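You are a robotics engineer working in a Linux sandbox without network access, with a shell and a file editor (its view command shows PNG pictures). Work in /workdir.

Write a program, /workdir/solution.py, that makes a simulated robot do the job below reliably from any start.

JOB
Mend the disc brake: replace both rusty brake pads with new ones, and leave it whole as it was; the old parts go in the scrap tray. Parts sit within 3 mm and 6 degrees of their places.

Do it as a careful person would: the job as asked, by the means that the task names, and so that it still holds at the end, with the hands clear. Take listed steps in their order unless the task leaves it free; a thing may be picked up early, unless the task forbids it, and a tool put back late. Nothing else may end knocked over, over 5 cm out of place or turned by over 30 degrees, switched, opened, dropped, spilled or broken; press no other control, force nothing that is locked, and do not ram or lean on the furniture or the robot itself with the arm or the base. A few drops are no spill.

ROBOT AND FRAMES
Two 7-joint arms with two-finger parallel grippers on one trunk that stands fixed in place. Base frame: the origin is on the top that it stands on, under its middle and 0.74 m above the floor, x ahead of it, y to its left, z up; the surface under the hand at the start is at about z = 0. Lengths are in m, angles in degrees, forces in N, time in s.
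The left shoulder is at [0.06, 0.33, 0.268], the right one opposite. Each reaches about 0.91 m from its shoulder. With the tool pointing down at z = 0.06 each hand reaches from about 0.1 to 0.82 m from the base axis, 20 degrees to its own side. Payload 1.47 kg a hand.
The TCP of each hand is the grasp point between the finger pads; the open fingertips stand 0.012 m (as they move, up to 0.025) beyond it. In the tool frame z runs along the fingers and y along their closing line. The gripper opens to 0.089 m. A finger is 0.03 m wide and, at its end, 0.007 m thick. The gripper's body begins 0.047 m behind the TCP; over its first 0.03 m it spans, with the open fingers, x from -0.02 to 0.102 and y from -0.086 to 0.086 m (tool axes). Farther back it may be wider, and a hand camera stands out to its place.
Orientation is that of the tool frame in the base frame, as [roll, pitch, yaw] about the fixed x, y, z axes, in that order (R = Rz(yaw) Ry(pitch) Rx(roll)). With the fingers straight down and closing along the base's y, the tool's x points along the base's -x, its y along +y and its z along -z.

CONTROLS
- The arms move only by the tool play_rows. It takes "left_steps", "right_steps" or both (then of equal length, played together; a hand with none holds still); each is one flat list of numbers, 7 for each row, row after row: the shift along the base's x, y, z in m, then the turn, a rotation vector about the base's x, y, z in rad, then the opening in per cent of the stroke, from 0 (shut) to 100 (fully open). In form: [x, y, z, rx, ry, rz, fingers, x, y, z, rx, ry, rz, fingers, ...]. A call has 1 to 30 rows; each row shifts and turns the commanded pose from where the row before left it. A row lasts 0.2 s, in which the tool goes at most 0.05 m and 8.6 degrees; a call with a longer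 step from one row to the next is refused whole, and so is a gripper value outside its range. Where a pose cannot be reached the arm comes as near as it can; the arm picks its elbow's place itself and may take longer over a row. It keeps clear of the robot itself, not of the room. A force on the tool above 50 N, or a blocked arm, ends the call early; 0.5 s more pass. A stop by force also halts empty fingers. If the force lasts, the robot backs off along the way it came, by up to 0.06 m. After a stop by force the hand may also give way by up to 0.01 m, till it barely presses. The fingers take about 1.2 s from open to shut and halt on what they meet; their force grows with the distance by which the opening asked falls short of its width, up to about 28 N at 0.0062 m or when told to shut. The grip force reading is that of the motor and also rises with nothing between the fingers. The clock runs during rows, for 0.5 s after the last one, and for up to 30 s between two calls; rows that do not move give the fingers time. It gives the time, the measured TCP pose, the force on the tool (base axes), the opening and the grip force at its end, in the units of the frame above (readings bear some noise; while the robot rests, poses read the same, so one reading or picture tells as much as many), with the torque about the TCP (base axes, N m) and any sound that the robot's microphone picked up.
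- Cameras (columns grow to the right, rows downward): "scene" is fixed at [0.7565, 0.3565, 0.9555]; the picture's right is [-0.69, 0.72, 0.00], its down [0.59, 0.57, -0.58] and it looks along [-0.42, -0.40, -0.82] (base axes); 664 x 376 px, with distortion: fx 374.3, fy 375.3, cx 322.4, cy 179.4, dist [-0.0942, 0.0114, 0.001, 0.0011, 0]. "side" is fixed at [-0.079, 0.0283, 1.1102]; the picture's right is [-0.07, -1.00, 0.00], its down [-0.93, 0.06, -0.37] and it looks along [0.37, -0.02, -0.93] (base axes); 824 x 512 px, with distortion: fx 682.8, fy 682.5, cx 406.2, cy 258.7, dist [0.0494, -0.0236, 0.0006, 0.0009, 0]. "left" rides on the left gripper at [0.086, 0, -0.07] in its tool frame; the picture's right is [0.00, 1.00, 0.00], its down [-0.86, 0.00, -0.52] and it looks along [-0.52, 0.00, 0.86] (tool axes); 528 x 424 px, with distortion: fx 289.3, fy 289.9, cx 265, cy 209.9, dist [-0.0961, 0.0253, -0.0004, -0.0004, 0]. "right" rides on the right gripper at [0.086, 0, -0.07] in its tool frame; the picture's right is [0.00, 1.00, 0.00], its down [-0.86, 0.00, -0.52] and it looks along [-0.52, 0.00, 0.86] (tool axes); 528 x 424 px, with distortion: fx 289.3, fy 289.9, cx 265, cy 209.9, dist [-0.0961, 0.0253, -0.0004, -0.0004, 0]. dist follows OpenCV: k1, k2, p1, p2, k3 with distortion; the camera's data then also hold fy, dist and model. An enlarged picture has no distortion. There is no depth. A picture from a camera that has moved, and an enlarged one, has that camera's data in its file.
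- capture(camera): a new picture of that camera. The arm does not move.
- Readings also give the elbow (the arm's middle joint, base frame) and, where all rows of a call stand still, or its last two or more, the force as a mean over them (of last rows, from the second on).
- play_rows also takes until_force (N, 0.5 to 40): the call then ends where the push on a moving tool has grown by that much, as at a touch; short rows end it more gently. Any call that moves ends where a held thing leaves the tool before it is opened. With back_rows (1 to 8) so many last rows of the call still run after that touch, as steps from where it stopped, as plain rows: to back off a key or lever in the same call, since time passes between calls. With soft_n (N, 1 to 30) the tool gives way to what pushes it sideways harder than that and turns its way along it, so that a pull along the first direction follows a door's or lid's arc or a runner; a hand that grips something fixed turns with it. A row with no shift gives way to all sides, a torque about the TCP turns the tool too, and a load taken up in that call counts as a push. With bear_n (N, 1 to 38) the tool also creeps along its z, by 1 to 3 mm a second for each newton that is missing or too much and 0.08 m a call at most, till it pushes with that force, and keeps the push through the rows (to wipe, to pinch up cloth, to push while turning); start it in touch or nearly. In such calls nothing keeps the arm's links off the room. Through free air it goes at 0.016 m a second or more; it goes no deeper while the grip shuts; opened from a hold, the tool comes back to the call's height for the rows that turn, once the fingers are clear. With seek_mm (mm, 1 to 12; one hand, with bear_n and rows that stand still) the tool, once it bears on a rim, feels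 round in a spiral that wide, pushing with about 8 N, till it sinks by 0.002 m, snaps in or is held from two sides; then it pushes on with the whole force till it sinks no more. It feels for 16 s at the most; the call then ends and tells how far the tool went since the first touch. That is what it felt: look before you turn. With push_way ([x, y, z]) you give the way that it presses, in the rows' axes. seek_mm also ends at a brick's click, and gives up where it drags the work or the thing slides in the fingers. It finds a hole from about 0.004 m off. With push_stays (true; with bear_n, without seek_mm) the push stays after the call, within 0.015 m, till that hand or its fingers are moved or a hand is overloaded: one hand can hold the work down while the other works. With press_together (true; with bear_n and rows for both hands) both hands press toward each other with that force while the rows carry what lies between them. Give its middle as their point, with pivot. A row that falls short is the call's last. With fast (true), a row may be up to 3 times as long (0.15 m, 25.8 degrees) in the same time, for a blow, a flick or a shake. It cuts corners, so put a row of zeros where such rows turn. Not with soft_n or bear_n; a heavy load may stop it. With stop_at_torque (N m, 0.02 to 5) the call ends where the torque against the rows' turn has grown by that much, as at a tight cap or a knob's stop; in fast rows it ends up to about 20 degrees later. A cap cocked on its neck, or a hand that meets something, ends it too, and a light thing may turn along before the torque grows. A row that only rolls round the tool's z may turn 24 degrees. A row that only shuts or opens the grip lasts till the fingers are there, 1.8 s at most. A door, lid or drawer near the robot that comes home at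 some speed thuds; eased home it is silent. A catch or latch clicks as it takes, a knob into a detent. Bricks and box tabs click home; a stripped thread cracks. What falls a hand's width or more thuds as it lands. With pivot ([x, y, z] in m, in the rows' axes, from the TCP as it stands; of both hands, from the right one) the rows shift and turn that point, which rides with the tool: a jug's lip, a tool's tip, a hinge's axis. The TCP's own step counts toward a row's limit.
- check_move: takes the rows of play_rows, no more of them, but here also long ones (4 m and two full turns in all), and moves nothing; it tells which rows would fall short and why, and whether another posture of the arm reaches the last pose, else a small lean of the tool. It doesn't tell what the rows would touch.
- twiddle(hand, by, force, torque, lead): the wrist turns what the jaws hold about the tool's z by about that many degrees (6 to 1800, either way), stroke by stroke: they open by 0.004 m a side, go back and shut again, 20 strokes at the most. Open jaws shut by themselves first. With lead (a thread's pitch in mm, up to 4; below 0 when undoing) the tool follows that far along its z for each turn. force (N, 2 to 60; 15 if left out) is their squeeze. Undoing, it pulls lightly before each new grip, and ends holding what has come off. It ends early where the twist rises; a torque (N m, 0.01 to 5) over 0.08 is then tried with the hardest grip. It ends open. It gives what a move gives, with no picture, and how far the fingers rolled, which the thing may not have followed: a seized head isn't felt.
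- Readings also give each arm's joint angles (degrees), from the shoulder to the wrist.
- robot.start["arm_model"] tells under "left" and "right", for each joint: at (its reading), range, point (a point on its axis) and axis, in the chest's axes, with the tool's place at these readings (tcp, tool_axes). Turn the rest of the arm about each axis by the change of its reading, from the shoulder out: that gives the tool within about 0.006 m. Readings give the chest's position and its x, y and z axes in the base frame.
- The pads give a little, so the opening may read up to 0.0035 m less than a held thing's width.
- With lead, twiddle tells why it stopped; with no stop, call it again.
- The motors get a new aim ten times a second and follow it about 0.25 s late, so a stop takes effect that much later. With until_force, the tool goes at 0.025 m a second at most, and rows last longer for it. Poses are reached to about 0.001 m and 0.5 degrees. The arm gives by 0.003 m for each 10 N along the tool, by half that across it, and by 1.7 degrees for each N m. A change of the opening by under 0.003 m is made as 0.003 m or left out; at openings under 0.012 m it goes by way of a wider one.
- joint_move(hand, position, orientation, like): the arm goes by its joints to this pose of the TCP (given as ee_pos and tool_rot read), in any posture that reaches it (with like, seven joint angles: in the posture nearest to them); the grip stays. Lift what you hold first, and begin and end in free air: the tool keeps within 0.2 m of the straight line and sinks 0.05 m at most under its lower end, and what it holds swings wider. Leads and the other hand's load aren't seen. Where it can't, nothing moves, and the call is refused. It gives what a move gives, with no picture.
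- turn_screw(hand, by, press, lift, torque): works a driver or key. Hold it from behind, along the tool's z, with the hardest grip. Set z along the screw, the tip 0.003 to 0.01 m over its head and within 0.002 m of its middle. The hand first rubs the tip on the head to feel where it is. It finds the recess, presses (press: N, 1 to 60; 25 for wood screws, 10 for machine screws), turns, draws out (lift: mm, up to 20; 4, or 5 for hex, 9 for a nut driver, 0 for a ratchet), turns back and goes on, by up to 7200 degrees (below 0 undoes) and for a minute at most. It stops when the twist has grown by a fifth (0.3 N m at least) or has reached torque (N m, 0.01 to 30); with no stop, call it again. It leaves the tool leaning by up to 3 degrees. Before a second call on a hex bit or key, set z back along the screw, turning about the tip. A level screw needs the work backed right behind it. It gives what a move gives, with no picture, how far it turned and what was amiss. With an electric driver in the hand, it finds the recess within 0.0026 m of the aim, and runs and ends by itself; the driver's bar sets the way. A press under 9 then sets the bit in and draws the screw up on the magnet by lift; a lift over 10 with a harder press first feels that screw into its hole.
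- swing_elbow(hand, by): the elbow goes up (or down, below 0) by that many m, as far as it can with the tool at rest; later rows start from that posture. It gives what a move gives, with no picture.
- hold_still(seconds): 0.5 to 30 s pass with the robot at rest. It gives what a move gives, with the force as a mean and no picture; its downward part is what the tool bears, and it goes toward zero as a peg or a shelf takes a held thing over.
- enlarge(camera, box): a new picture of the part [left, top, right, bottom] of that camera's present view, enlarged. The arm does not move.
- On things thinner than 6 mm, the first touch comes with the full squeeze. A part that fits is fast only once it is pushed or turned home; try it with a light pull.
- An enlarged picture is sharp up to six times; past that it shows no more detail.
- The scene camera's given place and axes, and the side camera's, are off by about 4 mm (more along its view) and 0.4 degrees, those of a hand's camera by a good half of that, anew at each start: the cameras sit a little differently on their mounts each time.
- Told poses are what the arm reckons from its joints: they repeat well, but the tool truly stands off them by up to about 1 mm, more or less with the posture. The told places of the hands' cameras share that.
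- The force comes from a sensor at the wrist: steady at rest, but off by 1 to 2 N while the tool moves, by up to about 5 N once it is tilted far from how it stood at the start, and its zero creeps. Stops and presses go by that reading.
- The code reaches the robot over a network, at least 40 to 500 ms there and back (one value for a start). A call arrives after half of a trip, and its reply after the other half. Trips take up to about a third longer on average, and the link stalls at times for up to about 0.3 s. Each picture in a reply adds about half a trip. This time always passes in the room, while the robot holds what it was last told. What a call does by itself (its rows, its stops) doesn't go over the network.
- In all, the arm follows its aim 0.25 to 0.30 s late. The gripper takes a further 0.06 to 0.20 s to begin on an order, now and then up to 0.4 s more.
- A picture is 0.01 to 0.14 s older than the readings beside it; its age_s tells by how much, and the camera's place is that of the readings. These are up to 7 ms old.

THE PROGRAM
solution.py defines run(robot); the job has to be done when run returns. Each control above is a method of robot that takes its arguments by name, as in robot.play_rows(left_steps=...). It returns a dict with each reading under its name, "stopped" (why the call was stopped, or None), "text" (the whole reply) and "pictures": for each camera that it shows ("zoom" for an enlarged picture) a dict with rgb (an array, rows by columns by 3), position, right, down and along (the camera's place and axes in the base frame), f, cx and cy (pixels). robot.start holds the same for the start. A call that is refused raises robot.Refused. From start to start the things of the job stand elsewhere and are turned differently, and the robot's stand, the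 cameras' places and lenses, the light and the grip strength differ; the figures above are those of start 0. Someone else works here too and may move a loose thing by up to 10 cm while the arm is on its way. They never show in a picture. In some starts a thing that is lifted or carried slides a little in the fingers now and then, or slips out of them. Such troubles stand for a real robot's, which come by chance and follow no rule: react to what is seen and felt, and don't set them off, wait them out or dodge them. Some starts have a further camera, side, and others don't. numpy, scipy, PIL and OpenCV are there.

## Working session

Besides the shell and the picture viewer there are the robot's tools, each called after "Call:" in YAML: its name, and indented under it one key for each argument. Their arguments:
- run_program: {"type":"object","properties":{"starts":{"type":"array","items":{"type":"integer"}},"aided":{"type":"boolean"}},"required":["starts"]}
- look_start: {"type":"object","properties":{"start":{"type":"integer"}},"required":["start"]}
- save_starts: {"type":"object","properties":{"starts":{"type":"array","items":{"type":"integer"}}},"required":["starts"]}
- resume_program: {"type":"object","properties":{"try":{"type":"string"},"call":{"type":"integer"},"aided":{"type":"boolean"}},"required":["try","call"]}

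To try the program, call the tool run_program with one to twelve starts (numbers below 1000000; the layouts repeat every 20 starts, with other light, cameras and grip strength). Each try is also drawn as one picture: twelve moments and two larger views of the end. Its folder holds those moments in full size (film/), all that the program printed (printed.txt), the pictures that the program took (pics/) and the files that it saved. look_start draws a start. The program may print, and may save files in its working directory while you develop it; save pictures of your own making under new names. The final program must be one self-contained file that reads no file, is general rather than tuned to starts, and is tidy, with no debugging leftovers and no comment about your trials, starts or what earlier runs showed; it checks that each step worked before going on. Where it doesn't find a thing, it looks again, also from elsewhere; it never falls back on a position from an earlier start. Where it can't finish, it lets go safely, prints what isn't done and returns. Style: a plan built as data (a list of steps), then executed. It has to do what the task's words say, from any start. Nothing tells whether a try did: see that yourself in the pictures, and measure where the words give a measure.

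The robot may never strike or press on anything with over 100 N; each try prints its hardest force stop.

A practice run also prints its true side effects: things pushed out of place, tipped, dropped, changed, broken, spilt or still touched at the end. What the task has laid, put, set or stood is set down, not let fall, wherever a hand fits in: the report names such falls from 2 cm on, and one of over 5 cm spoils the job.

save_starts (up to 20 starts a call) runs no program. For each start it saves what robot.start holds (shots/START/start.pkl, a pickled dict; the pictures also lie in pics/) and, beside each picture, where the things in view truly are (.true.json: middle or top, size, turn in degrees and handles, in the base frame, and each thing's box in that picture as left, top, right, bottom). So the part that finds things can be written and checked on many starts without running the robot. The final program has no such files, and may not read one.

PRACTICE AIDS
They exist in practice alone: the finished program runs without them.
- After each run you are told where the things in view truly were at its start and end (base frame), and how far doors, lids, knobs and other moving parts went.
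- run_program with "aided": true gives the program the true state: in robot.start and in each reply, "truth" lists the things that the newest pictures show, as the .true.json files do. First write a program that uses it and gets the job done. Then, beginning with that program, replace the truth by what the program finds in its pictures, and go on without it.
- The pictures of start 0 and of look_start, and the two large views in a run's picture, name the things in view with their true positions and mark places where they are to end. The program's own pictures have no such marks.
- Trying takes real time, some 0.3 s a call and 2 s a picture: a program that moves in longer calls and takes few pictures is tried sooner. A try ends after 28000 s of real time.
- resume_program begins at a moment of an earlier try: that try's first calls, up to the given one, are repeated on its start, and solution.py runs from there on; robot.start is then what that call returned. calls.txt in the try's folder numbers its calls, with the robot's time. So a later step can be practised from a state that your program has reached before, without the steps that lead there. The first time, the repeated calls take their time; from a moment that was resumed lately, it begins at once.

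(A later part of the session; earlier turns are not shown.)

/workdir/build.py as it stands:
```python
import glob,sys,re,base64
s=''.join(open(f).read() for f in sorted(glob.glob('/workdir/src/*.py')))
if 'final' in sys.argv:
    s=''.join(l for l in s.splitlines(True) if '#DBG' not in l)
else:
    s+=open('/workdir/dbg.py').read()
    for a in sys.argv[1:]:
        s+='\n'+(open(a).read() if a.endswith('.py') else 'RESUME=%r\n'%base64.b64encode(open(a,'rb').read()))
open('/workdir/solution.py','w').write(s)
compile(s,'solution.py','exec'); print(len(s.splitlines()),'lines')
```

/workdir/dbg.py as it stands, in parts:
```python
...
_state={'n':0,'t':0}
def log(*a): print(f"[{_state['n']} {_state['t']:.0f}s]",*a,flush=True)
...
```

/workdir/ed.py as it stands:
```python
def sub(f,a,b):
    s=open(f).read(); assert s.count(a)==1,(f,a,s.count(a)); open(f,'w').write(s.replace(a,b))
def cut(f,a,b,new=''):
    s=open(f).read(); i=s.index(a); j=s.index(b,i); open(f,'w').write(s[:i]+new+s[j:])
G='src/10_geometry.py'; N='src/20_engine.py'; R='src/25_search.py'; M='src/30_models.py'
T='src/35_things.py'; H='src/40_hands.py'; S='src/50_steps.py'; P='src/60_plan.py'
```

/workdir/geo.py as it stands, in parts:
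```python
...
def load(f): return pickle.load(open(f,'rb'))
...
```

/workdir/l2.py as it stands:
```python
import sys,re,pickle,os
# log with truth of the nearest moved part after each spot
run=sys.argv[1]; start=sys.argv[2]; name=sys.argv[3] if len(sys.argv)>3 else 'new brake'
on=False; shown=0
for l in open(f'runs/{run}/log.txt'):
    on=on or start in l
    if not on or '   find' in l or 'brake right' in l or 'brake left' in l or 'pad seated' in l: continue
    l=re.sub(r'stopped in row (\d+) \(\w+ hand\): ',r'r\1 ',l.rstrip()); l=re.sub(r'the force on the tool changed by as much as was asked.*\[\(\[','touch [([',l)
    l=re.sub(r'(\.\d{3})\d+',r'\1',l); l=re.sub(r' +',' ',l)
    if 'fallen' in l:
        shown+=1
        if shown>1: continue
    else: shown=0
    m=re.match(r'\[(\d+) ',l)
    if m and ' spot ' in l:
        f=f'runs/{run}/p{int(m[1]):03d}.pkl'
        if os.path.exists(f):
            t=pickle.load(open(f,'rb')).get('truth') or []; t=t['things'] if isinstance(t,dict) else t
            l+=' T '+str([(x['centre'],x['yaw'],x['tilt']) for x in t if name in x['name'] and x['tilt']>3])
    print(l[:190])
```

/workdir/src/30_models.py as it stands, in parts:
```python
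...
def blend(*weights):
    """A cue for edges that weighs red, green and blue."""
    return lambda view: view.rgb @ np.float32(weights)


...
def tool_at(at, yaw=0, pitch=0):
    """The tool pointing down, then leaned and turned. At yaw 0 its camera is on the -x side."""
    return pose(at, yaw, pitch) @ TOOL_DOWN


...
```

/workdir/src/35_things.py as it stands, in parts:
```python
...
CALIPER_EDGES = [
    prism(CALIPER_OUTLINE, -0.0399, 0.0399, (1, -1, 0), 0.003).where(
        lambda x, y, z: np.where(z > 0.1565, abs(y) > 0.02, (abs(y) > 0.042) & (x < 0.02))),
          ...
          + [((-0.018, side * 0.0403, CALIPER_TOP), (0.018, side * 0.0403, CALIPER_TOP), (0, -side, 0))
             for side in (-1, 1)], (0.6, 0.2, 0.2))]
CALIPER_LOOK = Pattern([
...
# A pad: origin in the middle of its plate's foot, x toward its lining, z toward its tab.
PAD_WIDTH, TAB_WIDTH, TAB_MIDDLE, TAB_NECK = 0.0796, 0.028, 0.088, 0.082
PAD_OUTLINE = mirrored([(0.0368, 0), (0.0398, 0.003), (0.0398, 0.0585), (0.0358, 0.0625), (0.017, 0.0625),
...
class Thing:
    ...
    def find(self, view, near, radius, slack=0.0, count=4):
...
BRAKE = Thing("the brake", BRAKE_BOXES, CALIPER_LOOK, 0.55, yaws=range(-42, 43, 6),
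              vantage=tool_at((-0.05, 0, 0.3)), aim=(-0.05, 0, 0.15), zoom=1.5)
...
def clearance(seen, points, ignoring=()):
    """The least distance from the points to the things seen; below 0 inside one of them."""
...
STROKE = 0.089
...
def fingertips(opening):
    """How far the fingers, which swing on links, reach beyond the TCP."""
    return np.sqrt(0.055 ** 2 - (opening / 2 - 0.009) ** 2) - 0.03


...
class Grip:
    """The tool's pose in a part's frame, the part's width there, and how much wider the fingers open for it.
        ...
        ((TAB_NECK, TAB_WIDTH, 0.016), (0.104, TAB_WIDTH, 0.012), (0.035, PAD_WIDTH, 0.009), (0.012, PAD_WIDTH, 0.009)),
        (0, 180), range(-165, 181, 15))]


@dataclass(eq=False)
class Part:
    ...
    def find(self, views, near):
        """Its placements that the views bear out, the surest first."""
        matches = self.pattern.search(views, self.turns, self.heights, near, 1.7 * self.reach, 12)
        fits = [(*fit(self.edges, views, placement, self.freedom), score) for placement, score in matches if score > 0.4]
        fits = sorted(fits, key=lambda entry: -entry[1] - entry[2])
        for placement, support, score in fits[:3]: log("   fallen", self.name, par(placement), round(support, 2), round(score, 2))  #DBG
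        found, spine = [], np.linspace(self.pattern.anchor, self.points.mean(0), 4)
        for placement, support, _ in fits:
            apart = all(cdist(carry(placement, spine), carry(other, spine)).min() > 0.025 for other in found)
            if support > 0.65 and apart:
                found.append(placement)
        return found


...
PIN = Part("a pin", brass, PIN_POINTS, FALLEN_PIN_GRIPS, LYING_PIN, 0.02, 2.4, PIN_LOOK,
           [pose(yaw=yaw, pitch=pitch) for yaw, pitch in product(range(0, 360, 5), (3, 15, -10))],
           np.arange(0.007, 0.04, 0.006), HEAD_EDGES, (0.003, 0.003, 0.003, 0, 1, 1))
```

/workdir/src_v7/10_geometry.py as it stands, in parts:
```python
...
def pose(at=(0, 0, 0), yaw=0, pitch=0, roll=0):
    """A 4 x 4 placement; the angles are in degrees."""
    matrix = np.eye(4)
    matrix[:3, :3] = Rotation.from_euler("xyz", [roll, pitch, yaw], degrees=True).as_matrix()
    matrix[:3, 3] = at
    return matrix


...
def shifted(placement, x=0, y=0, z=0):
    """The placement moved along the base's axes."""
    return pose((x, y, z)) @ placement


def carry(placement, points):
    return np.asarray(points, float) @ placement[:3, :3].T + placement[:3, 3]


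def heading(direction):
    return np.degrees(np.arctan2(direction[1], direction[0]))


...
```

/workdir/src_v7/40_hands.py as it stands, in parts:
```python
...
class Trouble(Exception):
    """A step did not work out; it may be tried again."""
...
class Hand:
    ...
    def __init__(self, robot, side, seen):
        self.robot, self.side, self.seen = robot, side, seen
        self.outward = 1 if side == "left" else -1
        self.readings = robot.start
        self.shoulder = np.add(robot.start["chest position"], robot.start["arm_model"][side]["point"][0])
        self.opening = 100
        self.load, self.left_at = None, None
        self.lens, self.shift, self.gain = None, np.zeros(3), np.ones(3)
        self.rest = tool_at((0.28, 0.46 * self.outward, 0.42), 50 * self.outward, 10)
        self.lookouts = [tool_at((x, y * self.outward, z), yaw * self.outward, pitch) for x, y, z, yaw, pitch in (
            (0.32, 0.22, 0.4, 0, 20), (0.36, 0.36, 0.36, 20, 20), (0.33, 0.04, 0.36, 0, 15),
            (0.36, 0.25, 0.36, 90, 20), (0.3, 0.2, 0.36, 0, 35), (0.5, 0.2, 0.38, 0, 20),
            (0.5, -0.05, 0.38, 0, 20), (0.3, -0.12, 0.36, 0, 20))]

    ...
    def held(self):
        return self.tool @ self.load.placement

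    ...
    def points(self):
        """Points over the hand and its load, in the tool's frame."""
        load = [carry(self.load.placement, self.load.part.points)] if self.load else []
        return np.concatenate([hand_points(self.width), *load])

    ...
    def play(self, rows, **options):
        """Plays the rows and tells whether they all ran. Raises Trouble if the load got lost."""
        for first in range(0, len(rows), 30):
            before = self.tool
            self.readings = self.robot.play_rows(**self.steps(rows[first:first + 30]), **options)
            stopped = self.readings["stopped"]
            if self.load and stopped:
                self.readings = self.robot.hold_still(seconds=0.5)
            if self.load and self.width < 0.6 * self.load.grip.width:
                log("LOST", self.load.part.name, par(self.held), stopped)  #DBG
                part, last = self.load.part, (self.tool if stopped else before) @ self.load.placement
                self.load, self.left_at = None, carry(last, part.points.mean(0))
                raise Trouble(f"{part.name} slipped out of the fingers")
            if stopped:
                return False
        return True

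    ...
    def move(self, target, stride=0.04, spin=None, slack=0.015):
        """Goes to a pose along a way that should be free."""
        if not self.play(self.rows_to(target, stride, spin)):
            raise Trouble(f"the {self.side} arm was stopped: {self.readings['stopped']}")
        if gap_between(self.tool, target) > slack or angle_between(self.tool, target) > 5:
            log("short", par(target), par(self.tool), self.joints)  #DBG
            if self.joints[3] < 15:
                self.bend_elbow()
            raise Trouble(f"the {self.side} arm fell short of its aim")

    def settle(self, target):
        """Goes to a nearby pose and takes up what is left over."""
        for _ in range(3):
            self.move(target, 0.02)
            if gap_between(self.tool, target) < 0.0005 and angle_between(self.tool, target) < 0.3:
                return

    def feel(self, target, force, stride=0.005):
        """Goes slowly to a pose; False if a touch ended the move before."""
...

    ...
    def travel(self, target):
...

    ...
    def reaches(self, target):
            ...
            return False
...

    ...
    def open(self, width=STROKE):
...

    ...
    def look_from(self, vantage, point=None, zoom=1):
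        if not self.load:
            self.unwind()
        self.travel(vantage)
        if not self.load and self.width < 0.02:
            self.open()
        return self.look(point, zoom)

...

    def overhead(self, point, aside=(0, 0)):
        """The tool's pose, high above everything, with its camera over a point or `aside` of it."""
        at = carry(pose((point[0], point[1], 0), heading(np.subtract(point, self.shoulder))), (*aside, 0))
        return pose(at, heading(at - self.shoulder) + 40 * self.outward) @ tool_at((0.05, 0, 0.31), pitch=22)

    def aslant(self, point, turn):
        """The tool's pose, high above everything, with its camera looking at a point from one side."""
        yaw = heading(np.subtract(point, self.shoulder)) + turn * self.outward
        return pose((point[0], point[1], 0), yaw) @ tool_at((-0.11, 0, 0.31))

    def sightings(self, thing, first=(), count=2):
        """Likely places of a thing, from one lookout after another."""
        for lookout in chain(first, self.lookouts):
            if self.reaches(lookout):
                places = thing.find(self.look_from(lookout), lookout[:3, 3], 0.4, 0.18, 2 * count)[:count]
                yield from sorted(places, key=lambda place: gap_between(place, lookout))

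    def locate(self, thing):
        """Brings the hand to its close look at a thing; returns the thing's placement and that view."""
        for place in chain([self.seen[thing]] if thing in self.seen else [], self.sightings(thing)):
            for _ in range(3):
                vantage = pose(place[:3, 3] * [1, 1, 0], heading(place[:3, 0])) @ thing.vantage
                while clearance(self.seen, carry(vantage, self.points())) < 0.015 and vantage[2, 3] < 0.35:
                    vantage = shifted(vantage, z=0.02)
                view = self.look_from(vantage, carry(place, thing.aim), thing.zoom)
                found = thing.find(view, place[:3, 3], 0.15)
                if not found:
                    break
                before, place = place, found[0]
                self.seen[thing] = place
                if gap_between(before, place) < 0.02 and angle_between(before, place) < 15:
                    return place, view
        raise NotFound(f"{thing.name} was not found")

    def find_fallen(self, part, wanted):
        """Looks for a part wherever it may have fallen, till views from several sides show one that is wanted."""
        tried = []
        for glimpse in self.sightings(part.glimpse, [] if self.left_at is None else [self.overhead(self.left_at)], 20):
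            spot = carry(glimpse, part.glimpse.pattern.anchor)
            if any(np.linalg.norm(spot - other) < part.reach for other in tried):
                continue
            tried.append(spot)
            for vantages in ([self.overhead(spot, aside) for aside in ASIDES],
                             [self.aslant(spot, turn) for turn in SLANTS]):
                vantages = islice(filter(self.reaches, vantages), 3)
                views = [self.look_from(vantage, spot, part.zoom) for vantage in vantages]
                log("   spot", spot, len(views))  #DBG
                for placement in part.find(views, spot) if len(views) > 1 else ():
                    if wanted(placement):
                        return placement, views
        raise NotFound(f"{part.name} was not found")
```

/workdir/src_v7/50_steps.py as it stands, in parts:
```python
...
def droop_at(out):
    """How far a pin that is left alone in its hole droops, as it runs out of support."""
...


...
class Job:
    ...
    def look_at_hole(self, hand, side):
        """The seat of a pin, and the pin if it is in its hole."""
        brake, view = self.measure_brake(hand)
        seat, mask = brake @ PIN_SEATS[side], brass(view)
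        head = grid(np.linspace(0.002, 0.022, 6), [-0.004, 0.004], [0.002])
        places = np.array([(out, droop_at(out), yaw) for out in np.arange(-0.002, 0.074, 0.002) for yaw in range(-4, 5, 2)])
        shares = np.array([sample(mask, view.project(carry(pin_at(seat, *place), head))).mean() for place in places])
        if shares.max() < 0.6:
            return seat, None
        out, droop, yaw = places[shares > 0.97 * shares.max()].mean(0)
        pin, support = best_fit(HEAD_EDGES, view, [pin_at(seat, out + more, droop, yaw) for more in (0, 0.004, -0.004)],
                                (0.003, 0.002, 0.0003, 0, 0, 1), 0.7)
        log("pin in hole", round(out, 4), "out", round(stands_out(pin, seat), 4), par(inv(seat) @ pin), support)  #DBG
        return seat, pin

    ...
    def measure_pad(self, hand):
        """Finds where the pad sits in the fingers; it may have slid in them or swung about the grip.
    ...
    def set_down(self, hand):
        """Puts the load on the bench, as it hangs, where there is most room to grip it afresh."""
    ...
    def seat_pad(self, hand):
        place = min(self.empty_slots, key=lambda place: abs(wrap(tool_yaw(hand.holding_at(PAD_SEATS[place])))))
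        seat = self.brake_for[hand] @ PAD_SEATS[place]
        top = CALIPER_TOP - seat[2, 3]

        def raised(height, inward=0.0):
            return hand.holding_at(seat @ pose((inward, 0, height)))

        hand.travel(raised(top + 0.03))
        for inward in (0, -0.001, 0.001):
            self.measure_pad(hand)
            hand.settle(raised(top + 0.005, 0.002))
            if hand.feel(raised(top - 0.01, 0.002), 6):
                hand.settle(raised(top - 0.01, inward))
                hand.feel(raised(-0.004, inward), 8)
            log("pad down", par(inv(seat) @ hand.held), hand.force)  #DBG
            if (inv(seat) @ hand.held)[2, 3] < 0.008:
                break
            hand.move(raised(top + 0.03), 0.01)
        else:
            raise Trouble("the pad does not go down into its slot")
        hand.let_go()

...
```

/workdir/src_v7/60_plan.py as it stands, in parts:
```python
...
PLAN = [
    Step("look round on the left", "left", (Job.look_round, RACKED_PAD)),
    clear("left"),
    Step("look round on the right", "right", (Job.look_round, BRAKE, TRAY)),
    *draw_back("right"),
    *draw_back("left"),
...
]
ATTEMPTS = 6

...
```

View /workdir/v/a.png

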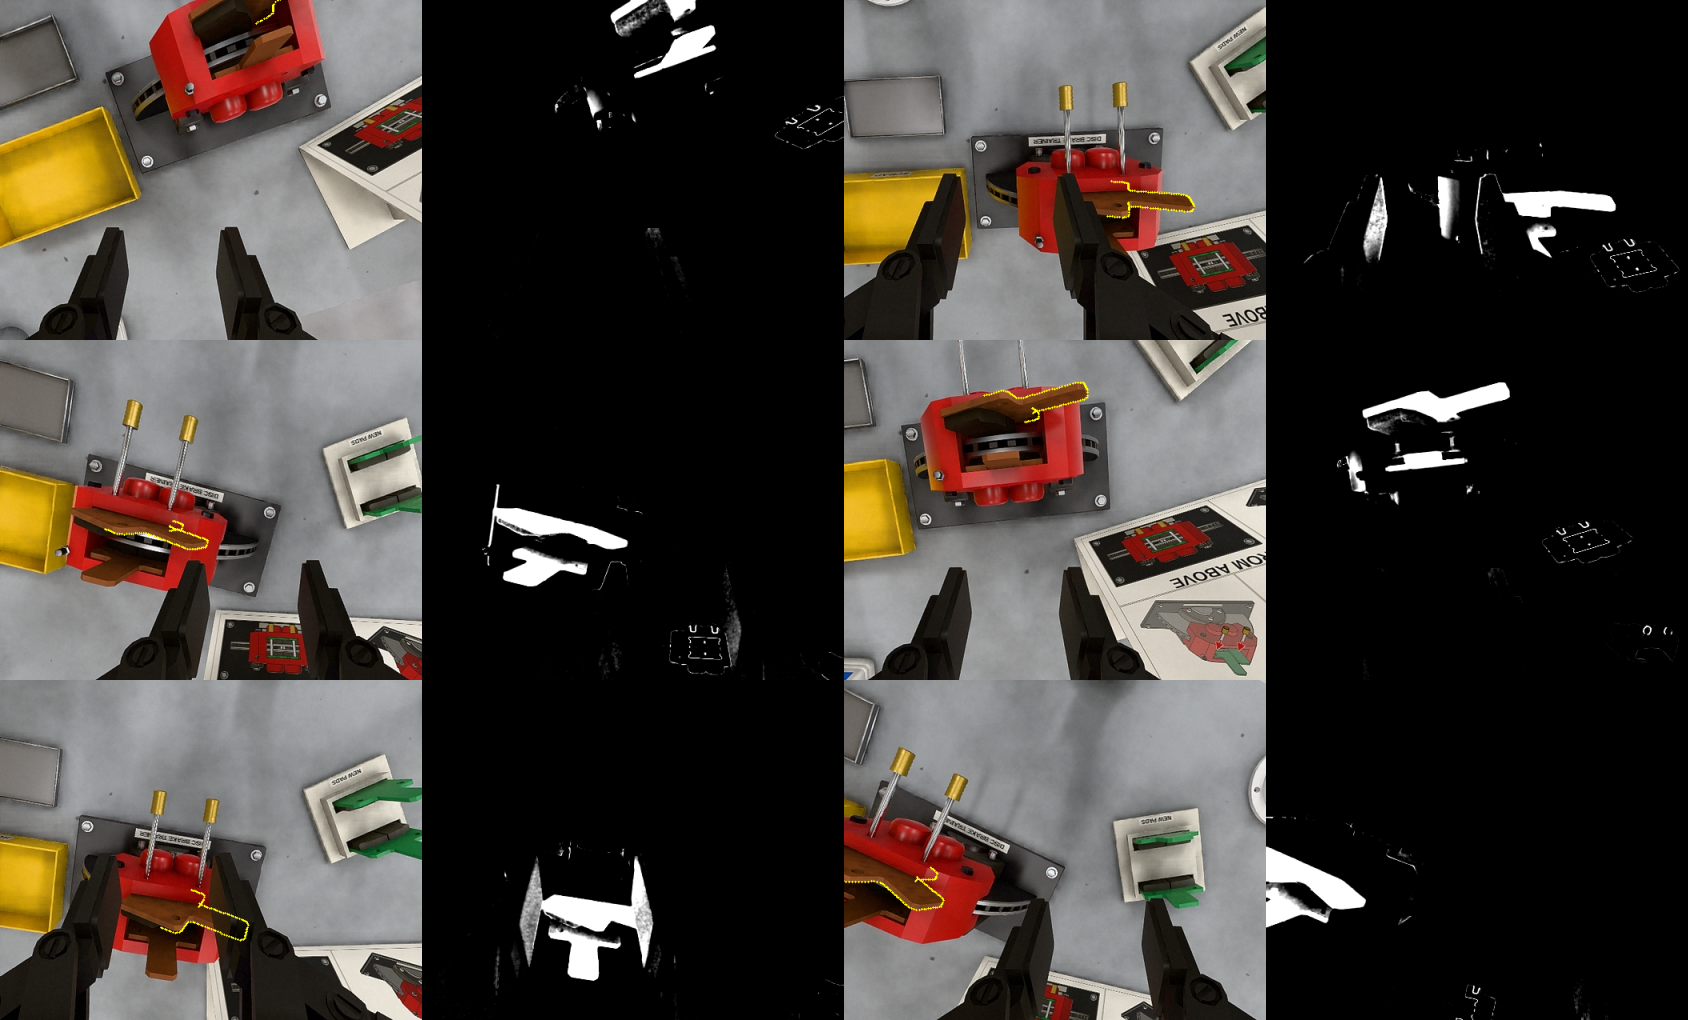

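```bash
cd /workdir && cat > /tmp/e.py <<'E'
from ed import *
sub(H,'''        if not self.load and self.width < 0.02:
            self.open()''','''        if not self.load and self.opening < 100:
            self.open()''')
cut(H,'    def overhead(self','    def locate(self','''    def overhead(self, point, aside=(0, 0)):
        """The tool's pose, high above everything, with its camera over a point or `aside` of it."""
        aside = np.multiply((*aside, 0), 1 - 2 * point[2])
        at = carry(pose((point[0], point[1], 0), heading(np.subtract(point, self.shoulder))), aside)
        return pose(at, heading(at - self.shoulder) + 40 * self.outward) @ tool_at((0.05, 0, 0.31), pitch=22)

    def aslant(self, point, turn):
        """The tool's pose, high above everything, with its camera looking at a point from one side."""
        yaw = heading(np.subtract(point, self.shoulder)) + turn * self.outward
        return pose((point[0], point[1], 0), yaw) @ tool_at((0.6 * point[2] - 0.125, 0, 0.31))

    def close_look(self, thing, place):
        vantage = pose(place[:3, 3] * [1, 1, 0], heading(place[:3, 0])) @ thing.vantage
        while clearance(self.seen, carry(vantage, self.points())) < 0.015 and vantage[2, 3] < 0.35:
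            vantage = shifted(vantage, z=0.02)
        return vantage

    def sightings(self, thing):
        """Likely places of a thing, from one lookout after another."""
        for lookout in filter(self.reaches, self.lookouts):
            for place in thing.find(self.look_from(lookout), lookout[:3, 3], 0.4, 0.18)[:2]:
                if self.reaches(self.close_look(thing, place)):
                    yield place

    def glimpses(self, part):
        """Spots on the bench or on the caliper where a part may lie, first of all near where it was left."""
        first = [] if self.left_at is None else [self.overhead(self.left_at)]
        for lookout in filter(self.reaches, first + self.lookouts):
            view, spots = self.look_from(lookout), []
            for place in part.glimpse.find(view, lookout[:3, 3], 0.4, 0.18, 40):
                low = carry(place, part.glimpse.pattern.anchor)
                high = low + (view.origin - low) * (0.18 - low[2]) / (view.origin[2] - low[2])
                on_caliper = np.all(np.abs(carry(inv(self.seen[BRAKE]), high)[:2]) < (0.05, 0.085))
                spots.append(high if on_caliper and part is not PIN else low)
            yield from sorted(spots, key=lambda spot: np.linalg.norm((spot - view.origin)[:2]))

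''')
cut(H,'''                vantage = pose(place[:3, 3] * [1, 1, 0], heading(place[:3, 0])) @ thing.vantage
                while''','''                found = thing.find(view''','''                view = self.look_from(self.close_look(thing, place), carry(place, thing.aim), thing.zoom)
''')
cut(H,'        for glimpse in self.sightings(part.glimpse','            if any(np.linalg.norm(spot - other)','        for spot in self.glimpses(part):\n')
sub(T,'near, 1.7 * self.reach, 12)','near, 1.7 * self.reach, 20)')
sub(T,'if score > 0.4]','if score > 0.35]')
sub(T,'''        (0, 180), range(-165, 181, 15))]
''','''        (0, 180), range(-165, 181, 15))
] + [Grip(pose((0, 0, 0.095), roll=roll) @ tool_at((0, 0, fingertips(PLATE_THICKNESS)), yaw), PLATE_THICKNESS, 0.016,
          makeshift=True) for roll, yaw in product(range(-120, 121, 15), (90, -90))]
''')
sub(T,'PAD_WIDTH, TAB_WIDTH, TAB_MIDDLE, TAB_NECK = 0.0796, 0.028, 0.088, 0.082','PAD_WIDTH, PLATE_THICKNESS, TAB_WIDTH, TAB_MIDDLE, TAB_NECK = 0.0796, 0.005, 0.028, 0.088, 0.082')
sub(S,'''        places = np.array([(out, droop_at(out), yaw) for out in np.arange(-0.002, 0.074, 0.002) for yaw in range(-4, 5, 2)])''',
'''        places = np.array([(out, droop_at(out), yaw) for out in np.arange(-0.002, 0.074, 0.002)
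                           for yaw in range(-8, 9, 2) if abs(yaw) <= 4 + droop_at(out)])''')
cut(S,'        hand.travel(raised(top + 0.03))','''            log("pad down"''','''        hand.travel(raised(top + 0.06))
        if not hand.feel(raised(top + 0.025), 6):
            hand.move(raised(top + 0.06))
            self.set_down(hand)
            raise Trouble("something is in the way over the slot")
        for inward in (0, -0.001, 0.001):
            self.measure_pad(hand)
            hand.settle(raised(max(top + 0.015, (inv(seat) @ hand.held)[2, 3]), 0.002))
            if hand.feel(raised(top - 0.01, 0.002), 6):
                hand.settle(raised(top - 0.01, inward))
                hand.feel(raised(-0.004, inward), 8)
''')
sub(S,'hand.move(raised(top + 0.03), 0.01)','hand.move(raised(top + 0.025), 0.01)')
sub(H,'''            stopped = self.readings["stopped"]
            if self.load and stopped:''','''            stopped = self.stopped = self.readings["stopped"]
            if self.load and stopped:''')
sub(H,'''{self.readings['stopped']}''','{self.stopped}')
sub(H,'''        self.opening = 100
''','''        self.opening, self.stopped = 100, None
''')
sub(P,'ATTEMPTS = 6','ATTEMPTS = 10')
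E
python3 /tmp/e.py; cat > over.py <<'E'
# drops right over the caliper
import random as _random
def _drop(spy,kw):
    job=_state.get('job'); step=_state.get('step')
    if job is None: return
    if 'rng' not in _state: _state['rng']=_random.Random(str(spy.start['left_ee_pos'])+SALT); _state['dropped']=set()
    rng=_state['rng']; side='left' if 'left_steps' in kw else 'right'; hand=getattr(job,side); key=side+'_steps'
    if not hand.load or step in _state['dropped'] or not any(w in step for w in WHERE): return
    rows=np.array(kw[key]).reshape(-1,7)
    at=hand.held[:3,3]+np.cumsum(rows[:,:3],0)-job.seen[BRAKE][:3,3]
    ok=[k for k,a in enumerate(at) if np.hypot(*a[:2])<0.09 and a[2]>0.19]
    if not ok or rng.random()>0.6: return
    _state['dropped'].add(step); k=rng.choice(ok)
    rows=rows[:k+3].copy(); wide=min(100,100*(hand.load.grip.width+0.01)/STROKE); rows[k:,6]=wide
    def go(rows):
        _state['n']+=1; return spy._r.play_rows(**{key:[float(v) for v in np.ravel(rows)]})
    go(rows); go([[0]*6+[wide]]*2); r=dict(go([[0]*6+[0]]))
    log('DROPPED',hand.load.part.name,'at',r[side+'_ee_pos'],'width',r[side+'_gripper_width'])
    r['stopped']='the held thing left the tool'; return r
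DROP=_drop; WHERE=('scrap','fit'); SALT='a'
LAST=[s.what for s in PLAN].index('fit the second new pad')
E
ls runs/036_start47/state1[57]*; python3 build.py runs/036_start47/state174.pkl last.py
```

```text
runs/036_start47/state153.pkl
runs/036_start47/state174.pkl
1623 lines
```

Call:
resume_program:
  try: "036_start47"
  call: 174
  aided: true

```text
start 47: the program crashed; ended at 230 s after 3 calls; force stops 0; side effects: none; picture: runs/037_start47/film.png
truly, at the start (base frame, m): new brake pad middle [0.218, 0.186, 0.067], turned -55.0 degrees; new brake pad middle [0.272, 0.224, 0.067], turned 125.0 degrees; retaining pin middle [0.378, -0.047, 0.15], turned -90.0 degrees; retaining pin middle [0.378, -0.103, 0.15], turned -90.0 degrees; rusty brake pad middle [0.372, -0.075, 0.153], turned -90.0 degrees; rusty brake pad middle [0.408, -0.075, 0.153], turned 90.0 degrees; scrap tray inside top [0.44, -0.349, 0.004], turned -89.0 degrees; pin dish middle [0.27, -0.34, 0.006], turned -90.0 degrees; scrap tray middle [0.44, -0.349, 0.023], turned -89.0 degrees; leaflet middle [0.568, 0.242, 0.133], turned -78.0 degrees; pad holder middle [0.239, 0.201, 0.014], turned -55.0 degrees
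truly, at the end (base frame, m): new brake pad middle [0.218, 0.186, 0.067], turned -55.0 degrees; new brake pad middle [0.272, 0.224, 0.067], turned 125.0 degrees; retaining pin middle [0.31, -0.048, 0.145], turned -88.0 degrees; retaining pin middle [0.311, -0.103, 0.146], turned -88.0 degrees; rusty brake pad middle [0.372, -0.056, 0.168], turned -87.0 degrees; rusty brake pad middle [0.408, -0.075, 0.153], turned 90.0 degrees; scrap tray inside top [0.44, -0.349, 0.004], turned -89.0 degrees; pin dish middle [0.27, -0.34, 0.006], turned -90.0 degrees; scrap tray middle [0.44, -0.349, 0.023], turned -89.0 degrees; pad holder middle [0.239, 0.201, 0.014], turned -55.0 degrees; leaflet middle [0.568, 0.242, 0.133], turned -78.0 degrees
Traceback (most recent call last):
  File "solution.py", line 1548, in run
    if not carry_out(job, step):
           ~~~~~~~~~^^^^^^^^^^^
  File "solution.py", line 1534, in carry_out
    worked = (hand.load or not step.take or call(*step.take)) and call(*step.do)
                                            ~~~~^^^^^^^^^^^^
  File "solution.py", line 1526, in call
    outcome = method(job, hand, *arguments)
  File "solution.py", line 1365, in take_rusty_pad
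    return self.pull_pad(hand, RUSTY_PAD, [place]) or self.retrieve_pad(hand, RUSTY_PAD, wanted)
           ~~~~~~~~~~~~~^^^^^^^^^^^^^^^^^^^^^^^^^^
  File "solution.py", line 1345, in pull_pad
    brake, view = self.measure_brake(hand)
                  ~~~~~~~~~~~~~~~~~~^^^^^^
  File "solution.py", line 1055, in measure_brake
    brake, support = best_fit(CALIPER_EDGES, view, guesses, (0.005, 0.005, 0.003, 0.2, 0.2, 3))
                     ~~~~~~~~^^^^^^^^^^^^^^^^^^^^^^^^^^^^^^^^^^^^^^^^^^^^^^^^^^^^^^^^^^^^^^^^^^
  File "solution.py", line 233, in best_fit
    best = max(best, fit(model, [view], guess, freedom), key=lambda entry: entry[1])
                     ~~~^^^^^^^^^^^^^^^^^^^^^^^^^^^^^^^
  File "solution.py", line 207, in fit
    found = [(view, *find_edges(view, edges, guess @ twist(values * scale), reach))
                     ~~~~~~~~~~^^^^^^^^^^^^^^^^^^^^^^^^^^^^^^^^^^^^^^^^^^^^^^^^^^^
  File "solution.py", line 185, in find_edges
    image = cv2.GaussianBlur(edges.cue(view), (0, 0), 0.7)
                             ~~~~~~~~~^^^^^^
TypeError: 'tuple' object is not callable
```

```bash
cd /workdir && python3 l2.py 037_start47 "== scrap the near" rusty 2>/dev/null | grep -v "unwind\|by joints" | head -70
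```

```text
[174 0s] == scrap the near rusty pad
```

```bash
cd /workdir && cat > /tmp/e.py <<'E'
from ed import *
sub(T,'0.0399, (1, -1, 0), 0.003)','0.0399, blend(1, -1, 0), 0.003)')
sub(T,'for side in (-1, 1)], (0.6, 0.2, 0.2))]','for side in (-1, 1)], blend(0.6, 0.2, 0.2))]')
E
python3 /tmp/e.py; python3 build.py runs/036_start47/state174.pkl last.py
```

```text
1623 lines
```

Call:
resume_program:
  try: "036_start47"
  call: 174
  aided: true

```text
start 47: the program ran to its end; ended at 605 s after 263 calls; force stops 0; side effects: none; picture: runs/038_start47/film.png
truly, at the start (base frame, m): new brake pad middle [0.218, 0.186, 0.067], turned -55.0 degrees; new brake pad middle [0.272, 0.224, 0.067], turned 125.0 degrees; retaining pin middle [0.378, -0.047, 0.15], turned -90.0 degrees; retaining pin middle [0.378, -0.103, 0.15], turned -90.0 degrees; rusty brake pad middle [0.372, -0.075, 0.153], turned -90.0 degrees; rusty brake pad middle [0.408, -0.075, 0.153], turned 90.0 degrees; scrap tray inside top [0.44, -0.349, 0.004], turned -89.0 degrees; pin dish middle [0.27, -0.34, 0.006], turned -90.0 degrees; scrap tray middle [0.44, -0.349, 0.023], turned -89.0 degrees; leaflet middle [0.568, 0.242, 0.133], turned -78.0 degrees; pad holder middle [0.239, 0.201, 0.014], turned -55.0 degrees
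truly, at the end (base frame, m): new brake pad middle [0.409, -0.076, 0.153], turned 90.0 degrees; new brake pad middle [0.372, -0.076, 0.153], turned -90.0 degrees; retaining pin middle [0.31, -0.048, 0.145], turned -88.0 degrees; retaining pin middle [0.311, -0.103, 0.146], turned -88.0 degrees; rusty brake pad middle [0.442, -0.387, 0.012], turned 2.0 degrees; rusty brake pad middle [0.439, -0.315, 0.023], turned 1.0 degrees; scrap tray inside top [0.44, -0.349, 0.004], turned -89.0 degrees; pin dish middle [0.27, -0.34, 0.006], turned -90.0 degrees; scrap tray middle [0.44, -0.349, 0.023], turned -89.0 degrees; pad holder middle [0.239, 0.201, 0.014], turned -55.0 degrees; leaflet middle [0.568, 0.242, 0.133], turned -78.0 degrees
scrap the near rusty pad: the fingers met something on their way to a rusty pad
scrap the near rusty pad: the fingers met something on their way to a rusty pad
Done.
```

```bash
cd /workdir && python3 l2.py 038_start47 "== scrap the near" rusty 2>/dev/null | grep -v "unwind\|by joints" | head -70
```

```text
[174 0s] == scrap the near rusty pad
[177 230s] there 1.0
[183 240s] STOP r10 touch [([0.349, -0.076, 0.208], [-0.6, -0.9, 0.3], 0.044)]
[183 240s] touched [ -0.5 0.2 -16.5 0.2 -0.1 0.1]
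scrap the near rusty pad: the fingers met something on their way to a rusty pad
[189 249s] tray growth 0.0 rim 0.998
[189 249s] == scrap the near rusty pad
[192 254s] there 1.0
[196 262s] STOP r11 touch [([0.349, -0.077, 0.208], [-0.6, -1.2, 0.6], 0.044)]
[196 262s] touched [ -0.5 -0.2 -16.2 -0. 0. -0.1]
scrap the near rusty pad: the fingers met something on their way to a rusty pad
[202 271s] tray growth 0.0 rim 0.994
[202 271s] == scrap the near rusty pad
[205 276s] there 1.0
[217 284s] spot [ 0.373 -0.097 0.18 ] 3 T [([0.373, -0.056, 0.168], -85.0, 66)]
[217 284s] fallen a rusty pad [412.3 -76.6 95.6 0.2 0. 179.6] 0.71 0.71
[226 305s] spot [ 0.373 -0.097 0.18 ] 3 T [([0.373, -0.056, 0.168], -85.0, 66)]
[226 305s] fallen a rusty pad [ 412.1 -75.1 95.3 -1.1 -0.2 -178.8] 0.66 0.66
[227 305s] grip 227 0.005 True [ 368.4 -19.6 209.1 -177.8 5.1 90.9] 0.022
[272 348s] STOP r10 touch [([0.180, 0.004, 0.100], [0.0, -0.6, -2.2], 0.004)]
[289 368s] spot [ 0.157 -0.043 0.02 ] 3 T [([0.177, -0.018, 0.008], -29.0, 90)]
[289 368s] fallen a rusty pad [ 149.2 -70.4 12.6 -138.2 89.3 -76.7] 0.98 0.85
[290 368s] grip 51 0.028 False [188.3 1.9 36.6 179.6 0.5 61.4] 0.013
[310 416s] pad in hand [-1.2 1.2 6.9 0.2 -7.4 0.2] [387.8 38.7 210.6 0.1 -14.5 90.3] tool [ 13.4 -0.9 93.1 179.8 7.4 -0.3] 0.656
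[315 423s] pad in hand [ 0.1 -0.1 0.6 -0.2 -0.1 0.1] [ 438.3 -345.7 65.2 -0.3 -32.6 90.2] tool [ 13.3 -1.1 92.6 179.9 7.5 -0.3] 0.850
[321 435s] laid 24.162 0.080 [ 441. -400.5 34.4 -179.9 -25.3 91.5] [0.6 1.4 2.2]
[328 443s] tray growth 0.253 rim 0.999
[328 443s] == scrap the far rusty pad
[331 448s] there 1.0
[346 472s] pad in hand [-2. 0.3 -0.7 0. 0. -0.3] [ 438. -303.1 91.6 0.4 -59.9 89.5] tool [ 9.8 -0.5 99.1 180. 35.1 0.3] 0.925
[350 479s] STOP r4 touch [([0.439, -0.349, 0.047], [-0.6, -0.9, 0.3], 0.027)]
[351 480s] laid 58.622 0.088 [ 439.5 -349.2 48.1 180. -25.2 91.1] [ 0.3 -0.2 0.3]
[358 488s] tray growth 0.197 rim 0.999
[358 488s] == clear the right hand
[360 492s] == fit the first new pad
[362 495s] there 0.0
[362 495s] there 0.0
[364 502s] racked pad True [ 214.1 182.9 9.5 -0.2 0.5 -145.3] 0.945
[381 529s] pad in hand [-1.2 -0.6 -0.1 -0.1 0.5 -0.1] [412.9 -74.8 186.3 -0.4 -0.1 179.8] tool [ 4.8 0.8 99.9 -179.8 19.4 0.2] 0.917
[388 538s] pad down [-1.4 0.5 -0.5 0.2 0.4 -0. ] [1.7 2.7 2. ]
[394 545s] == fit the second new pad
[396 546s] there 0.0
[398 553s] racked pad False [ 276.9 226.4 9. -0.2 1.1 -145.2] 0.954
[415 579s] pad in hand [ 0.4 0.5 0.7 -0.5 0.1 -0.4] [365.8 -75.6 187.1 -0.7 0.4 -0.4] tool [ -4.4 -1.3 100.2 179.4 20.1 -179.5] 0.924
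[419 584s] STOP r7 touch [([0.362, -0.077, 0.258], [0.4, 0.1, -3.2], 0.027)]
[420 585s] pad down [ 1.5 -0.7 61.6 -0.1 -0.1 0.1] [ 0.2 0. -3. ]
[422 586s] pad in hand [-0.6 0.3 0.2 0.2 -0. -0.2] [365.3 -75.1 187.7 0.1 0.3 -0.1] tool [ -3.8 -1.2 100. 179.6 20.1 -179.2] 0.917
[430 597s] STOP r12 touch [([0.362, -0.076, 0.195], [1.0, 0.1, -2.3], 0.027)]
[431 598s] pad down [ 1. 0. -1.2 0.2 -0.4 -0.2] [ 2.9 0.6 -2.9]
Done.
```

```bash
cd /workdir && grep -h "pad down" runs/03[0-8]*/log.txt | sed 's/  */ /g' | awk '{$1="";$2="";print}' | sed 's/pad down//' | head -70 | paste - - | column -t -s$'\t'; python3 build.py over.py
```

```text
1641 linesbash: column: command not found
```

Call:
run_program:
  starts: [61,63,66,70,72,79]
  aided: true

```text
start 61: the program ran to its end; ended at 1202 s after 689 calls; force stops 0; side effects: none; picture: runs/039_start61/film.png
truly, at the start (base frame, m): new brake pad middle [0.194, 0.218, 0.067], turned -54.0 degrees; new brake pad middle [0.248, 0.256, 0.067], turned 126.0 degrees; retaining pin middle [0.378, 0.103, 0.15], turned -90.0 degrees; retaining pin middle [0.378, 0.047, 0.15], turned -90.0 degrees; rusty brake pad middle [0.372, 0.075, 0.153], turned -90.0 degrees; rusty brake pad middle [0.408, 0.075, 0.153], turned 90.0 degrees; scrap tray inside top [0.496, -0.245, 0.004], turned -107.0 degrees; pad holder middle [0.215, 0.233, 0.014], turned -54.0 degrees
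truly, at the end (base frame, m): new brake pad middle [0.408, 0.075, 0.153], turned 90.0 degrees; new brake pad middle [0.372, 0.076, 0.153], turned -90.0 degrees; retaining pin middle [0.31, 0.102, 0.145], turned -88.0 degrees; retaining pin middle [0.31, 0.047, 0.145], turned -88.0 degrees; rusty brake pad middle [0.489, -0.28, 0.012], turned 161.0 degrees; rusty brake pad middle [0.506, -0.229, 0.027], turned -19.0 degrees; scrap tray inside top [0.5, -0.264, 0.004], turned -111.0 degrees; pad holder middle [0.215, 0.233, 0.014], turned -55.0 degrees; pin dish middle [0.27, -0.19, 0.006], turned -90.0 degrees
scrap the far rusty pad: a rusty pad slipped out of the fingers
fit the first new pad: a new pad slipped out of the fingers
fit the first new pad: the fingers met something on their way to a new pad
fit the second new pad: a new pad slipped out of the fingers
fit the second new pad: the pad does not go down into its slot
fit the second new pad: the pad does not go down into its slot
fit the second new pad: the pad does not go down into its slot
fit the second new pad: the pad does not go down into its slot
fit the second new pad: the pad does not go down into its slot
Done.

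start 63: the program ran to its end; ended at 1034 s after 663 calls; force stops 0; side effects: none; picture: runs/039_start63/film.png
truly, at the start (base frame, m): new brake pad middle [0.239, 0.283, 0.067], turned -97.0 degrees; new brake pad middle [0.305, 0.275, 0.067], turned 83.0 degrees; retaining pin middle [0.328, 0.053, 0.15], turned -90.0 degrees; retaining pin middle [0.328, -0.003, 0.15], turned -90.0 degrees; rusty brake pad middle [0.322, 0.025, 0.153], turned -90.0 degrees; rusty brake pad middle [0.358, 0.025, 0.153], turned 90.0 degrees; scrap tray inside top [0.418, -0.276, 0.004], turned -104.0 degrees; pad holder middle [0.265, 0.28, 0.014], turned -97.0 degrees; leaflet middle [0.531, 0.385, 0.133], turned -69.0 degrees; scrap tray middle [0.418, -0.276, 0.023], turned -104.0 degrees; pin dish middle [0.22, -0.24, 0.006], turned -90.0 degrees; brake fluid bottle middle [0.66, -0.295, 0.109], turned -98.0 degrees
truly, at the end (base frame, m): new brake pad middle [0.322, 0.025, 0.153], turned -90.0 degrees; new brake pad middle [0.359, 0.026, 0.153], turned 90.0 degrees; retaining pin middle [0.26, 0.053, 0.145], turned -88.0 degrees; retaining pin middle [0.26, -0.002, 0.145], turned -90.0 degrees; rusty brake pad middle [0.411, -0.303, 0.012], turned 166.0 degrees; rusty brake pad middle [0.422, -0.256, 0.017], turned 166.0 degrees; scrap tray inside top [0.418, -0.276, 0.004], turned -104.0 degrees; pad holder middle [0.266, 0.281, 0.014], turned -97.0 degrees; pin dish middle [0.22, -0.24, 0.006], turned -90.0 degrees; scrap tray middle [0.418, -0.276, 0.023], turned -104.0 degrees
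scrap the near rusty pad: a rusty pad slipped out of the fingers
scrap the near rusty pad: the fingers met something on their way to a rusty pad
scrap the near rusty pad: the fingers met something on their way to a rusty pad
scrap the far rusty pad: a rusty pad slipped out of the fingers
scrap the far rusty pad: the fingers did not get hold of a rusty pad
scrap the far rusty pad: the fingers did not get hold of a rusty pad
fit the first new pad: a new pad slipped out of the fingers
fit the second new pad: a new pad slipped out of the fingers
Done.

start 66: the program ran to its end; ended at 811 s after 537 calls; force stops 0; side effects: bp dish was pushed out of place; picture: runs/039_start66/film.png
truly, at the start (base frame, m): new brake pad middle [0.174, 0.239, 0.067], turned -75.0 degrees; new brake pad middle [0.238, 0.256, 0.067], turned 105.0 degrees; retaining pin middle [0.328, 0.003, 0.15], turned -90.0 degrees; retaining pin middle [0.328, -0.053, 0.15], turned -90.0 degrees; rusty brake pad middle [0.322, -0.025, 0.153], turned -90.0 degrees; rusty brake pad middle [0.358, -0.025, 0.153], turned 90.0 degrees; scrap tray inside top [0.438, -0.355, 0.004], turned -74.0 degrees; leaflet middle [0.563, 0.306, 0.133], turned -78.0 degrees; pin dish middle [0.22, -0.29, 0.006], turned -90.0 degrees; scrap tray middle [0.438, -0.355, 0.023], turned -74.0 degrees; brake fluid bottle middle [0.66, -0.345, 0.109], turned -98.0 degrees
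truly, at the end (base frame, m): new brake pad middle [0.322, -0.025, 0.153], turned -90.0 degrees; new brake pad middle [0.359, -0.025, 0.153], turned 90.0 degrees; retaining pin middle [0.26, 0.003, 0.145], turned -88.0 degrees; retaining pin middle [0.259, -0.057, 0.144], turned -77.0 degrees; rusty brake pad middle [0.444, -0.379, 0.012], turned -164.0 degrees; rusty brake pad middle [0.429, -0.326, 0.026], turned 16.0 degrees; scrap tray inside top [0.438, -0.355, 0.004], turned -74.0 degrees; pad holder middle [0.199, 0.246, 0.014], turned -75.0 degrees; pin dish middle [0.204, -0.347, 0.006], turned -87.0 degrees
scrap the near rusty pad: a rusty pad slipped out of the fingers
scrap the far rusty pad: a rusty pad slipped out of the fingers
fit the first new pad: a new pad slipped out of the fingers
fit the second new pad: a new pad slipped out of the fingers
Done.

start 70: the program ran to its end; ended at 966 s after 600 calls; force stops 0; side effects: bp dish was pushed out of place; picture: runs/039_start70/film.png
truly, at the start (base frame, m): new brake pad middle [0.366, 0.224, 0.067], turned -93.0 degrees; new brake pad middle [0.432, 0.221, 0.067], turned 87.0 degrees; retaining pin middle [0.378, -0.047, 0.15], turned -90.0 degrees; retaining pin middle [0.378, -0.103, 0.15], turned -90.0 degrees; rusty brake pad middle [0.372, -0.075, 0.153], turned -90.0 degrees; rusty brake pad middle [0.408, -0.075, 0.153], turned 90.0 degrees; scrap tray inside top [0.494, -0.338, 0.004], turned -83.0 degrees; pin dish middle [0.27, -0.34, 0.006], turned -90.0 degrees; scrap tray middle [0.494, -0.338, 0.023], turned -83.0 degrees; pad holder middle [0.392, 0.223, 0.014], turned -93.0 degrees
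truly, at the end (base frame, m): new brake pad middle [0.408, -0.075, 0.153], turned 90.0 degrees; new brake pad middle [0.127, -0.035, 0.008], turned -21.0 degrees; retaining pin middle [0.31, -0.048, 0.145], turned -88.0 degrees; retaining pin middle [0.31, -0.103, 0.145], turned -89.0 degrees; rusty brake pad middle [0.499, -0.378, 0.012], turned 6.0 degrees; rusty brake pad middle [0.49, -0.303, 0.022], turned 6.0 degrees; scrap tray inside top [0.495, -0.337, 0.004], turned -84.0 degrees; pin dish middle [0.22, -0.381, 0.006], turned -65.0 degrees
scrap the near rusty pad: a rusty pad slipped out of the fingers
fit the first new pad: a new pad slipped out of the fingers
fit the first new pad: the left arm fell short of its aim
fit the first new pad: the left arm fell short of its aim
fit the first new pad: the left arm fell short of its aim
fit the first new pad: the left arm fell short of its aim
fit the first new pad: the left arm fell short of its aim
fit the first new pad: the left arm fell short of its aim
fit the second new pad: a new pad slipped out of the fingers
fit the second new pad: the left arm fell short of its aim
fit the second new pad: the left arm fell short of its aim
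fit the second new pad: the left arm fell short of its aim
fit the second new pad: the left arm fell short of its aim
fit the second new pad: the left arm fell short of its aim
fit the second new pad: the left arm fell short of its aim
fit the second new pad: the left arm fell short of its aim
fit the second new pad: the left arm fell short of its aim
fit the second new pad: the left arm fell short of its aim
Not done: fit the second new pad; clear the left hand; start the left pin; advance the left pin; press the left pin home; start the right pin; advance the right pin; press the right pin home; clear the right hand

start 72: the program ran to its end; ended at 1040 s after 654 calls; force stops 0; side effects: none; picture: runs/039_start72/film.png
truly, at the start (base frame, m): new brake pad middle [0.205, 0.109, 0.067], turned -67.0 degrees; new brake pad middle [0.266, 0.134, 0.067], turned 113.0 degrees; retaining pin middle [0.378, -0.047, 0.15], turned -90.0 degrees; retaining pin middle [0.378, -0.103, 0.15], turned -90.0 degrees; rusty brake pad middle [0.372, -0.075, 0.153], turned -90.0 degrees; rusty brake pad middle [0.408, -0.075, 0.153], turned 90.0 degrees; scrap tray inside top [0.538, -0.332, 0.004], turned -99.0 degrees; pad holder middle [0.229, 0.119, 0.014], turned -67.0 degrees; leaflet middle [0.631, 0.219, 0.133], turned -99.0 degrees; pin dish middle [0.27, -0.34, 0.006], turned -90.0 degrees
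truly, at the end (base frame, m): new brake pad middle [0.407, -0.075, 0.153], turned 90.0 degrees; new brake pad middle [0.372, -0.075, 0.153], turned -90.0 degrees; retaining pin middle [0.31, -0.048, 0.145], turned -88.0 degrees; retaining pin middle [0.31, -0.103, 0.145], turned -88.0 degrees; rusty brake pad middle [0.534, -0.367, 0.012], turned -9.0 degrees; rusty brake pad middle [0.541, -0.307, 0.016], turned 171.0 degrees; scrap tray inside top [0.539, -0.332, 0.004], turned -99.0 degrees; pad holder middle [0.228, 0.119, 0.014], turned -68.0 degrees; pin dish middle [0.27, -0.34, 0.006], turned -90.0 degrees; scrap tray middle [0.539, -0.332, 0.023], turned -99.0 degrees
scrap the near rusty pad: a rusty pad slipped out of the fingers
scrap the far rusty pad: a rusty pad slipped out of the fingers
fit the first new pad: a new pad slipped out of the fingers
fit the second new pad: a new pad slipped out of the fingers
fit the second new pad: the fingers did not get hold of a new pad
fit the second new pad: the fingers did not get hold of a new pad
fit the second new pad: the fingers met something on their way to a new pad
fit the second new pad: the fingers met something on their way to a new pad
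fit the second new pad: something is in the way over the slot
Done.

start 79: the program ran to its end; ended at 671 s after 471 calls; force stops 0; side effects: none; picture: runs/039_start79/film.png
truly, at the start (base frame, m): new brake pad middle [0.245, 0.284, 0.067], turned -109.0 degrees; new brake pad middle [0.307, 0.262, 0.067], turned 71.0 degrees; retaining pin middle [0.378, 0.053, 0.15], turned -90.0 degrees; retaining pin middle [0.378, -0.003, 0.15], turned -90.0 degrees; rusty brake pad middle [0.372, 0.025, 0.153], turned -90.0 degrees; rusty brake pad middle [0.408, 0.025, 0.153], turned 90.0 degrees; scrap tray inside top [0.508, -0.285, 0.004], turned -61.0 degrees; pad holder middle [0.269, 0.275, 0.014], turned -109.0 degrees; leaflet middle [0.612, 0.258, 0.133], turned -94.0 degrees; pin dish middle [0.27, -0.24, 0.006], turned -90.0 degrees; scrap tray middle [0.508, -0.285, 0.023], turned -61.0 degrees
truly, at the end (base frame, m): new brake pad middle [0.372, 0.025, 0.153], turned -90.0 degrees; new brake pad middle [0.408, 0.025, 0.153], turned 90.0 degrees; retaining pin middle [0.309, 0.052, 0.144], turned -87.0 degrees; retaining pin middle [0.31, -0.003, 0.145], turned -88.0 degrees; rusty brake pad middle [0.52, -0.307, 0.012], turned -150.0 degrees; rusty brake pad middle [0.491, -0.256, 0.025], turned 29.0 degrees; scrap tray inside top [0.507, -0.285, 0.004], turned -61.0 degrees; pad holder middle [0.269, 0.275, 0.014], turned -109.0 degrees; pin dish middle [0.27, -0.24, 0.006], turned -90.0 degrees; leaflet middle [0.612, 0.258, 0.133], turned -94.0 degrees
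scrap the far rusty pad: a rusty pad slipped out of the fingers
fit the first new pad: a new pad slipped out of the fingers
fit the second new pad: the left arm fell short of its aim
fit the second new pad: a new pad slipped out of the fingers
Done.
```

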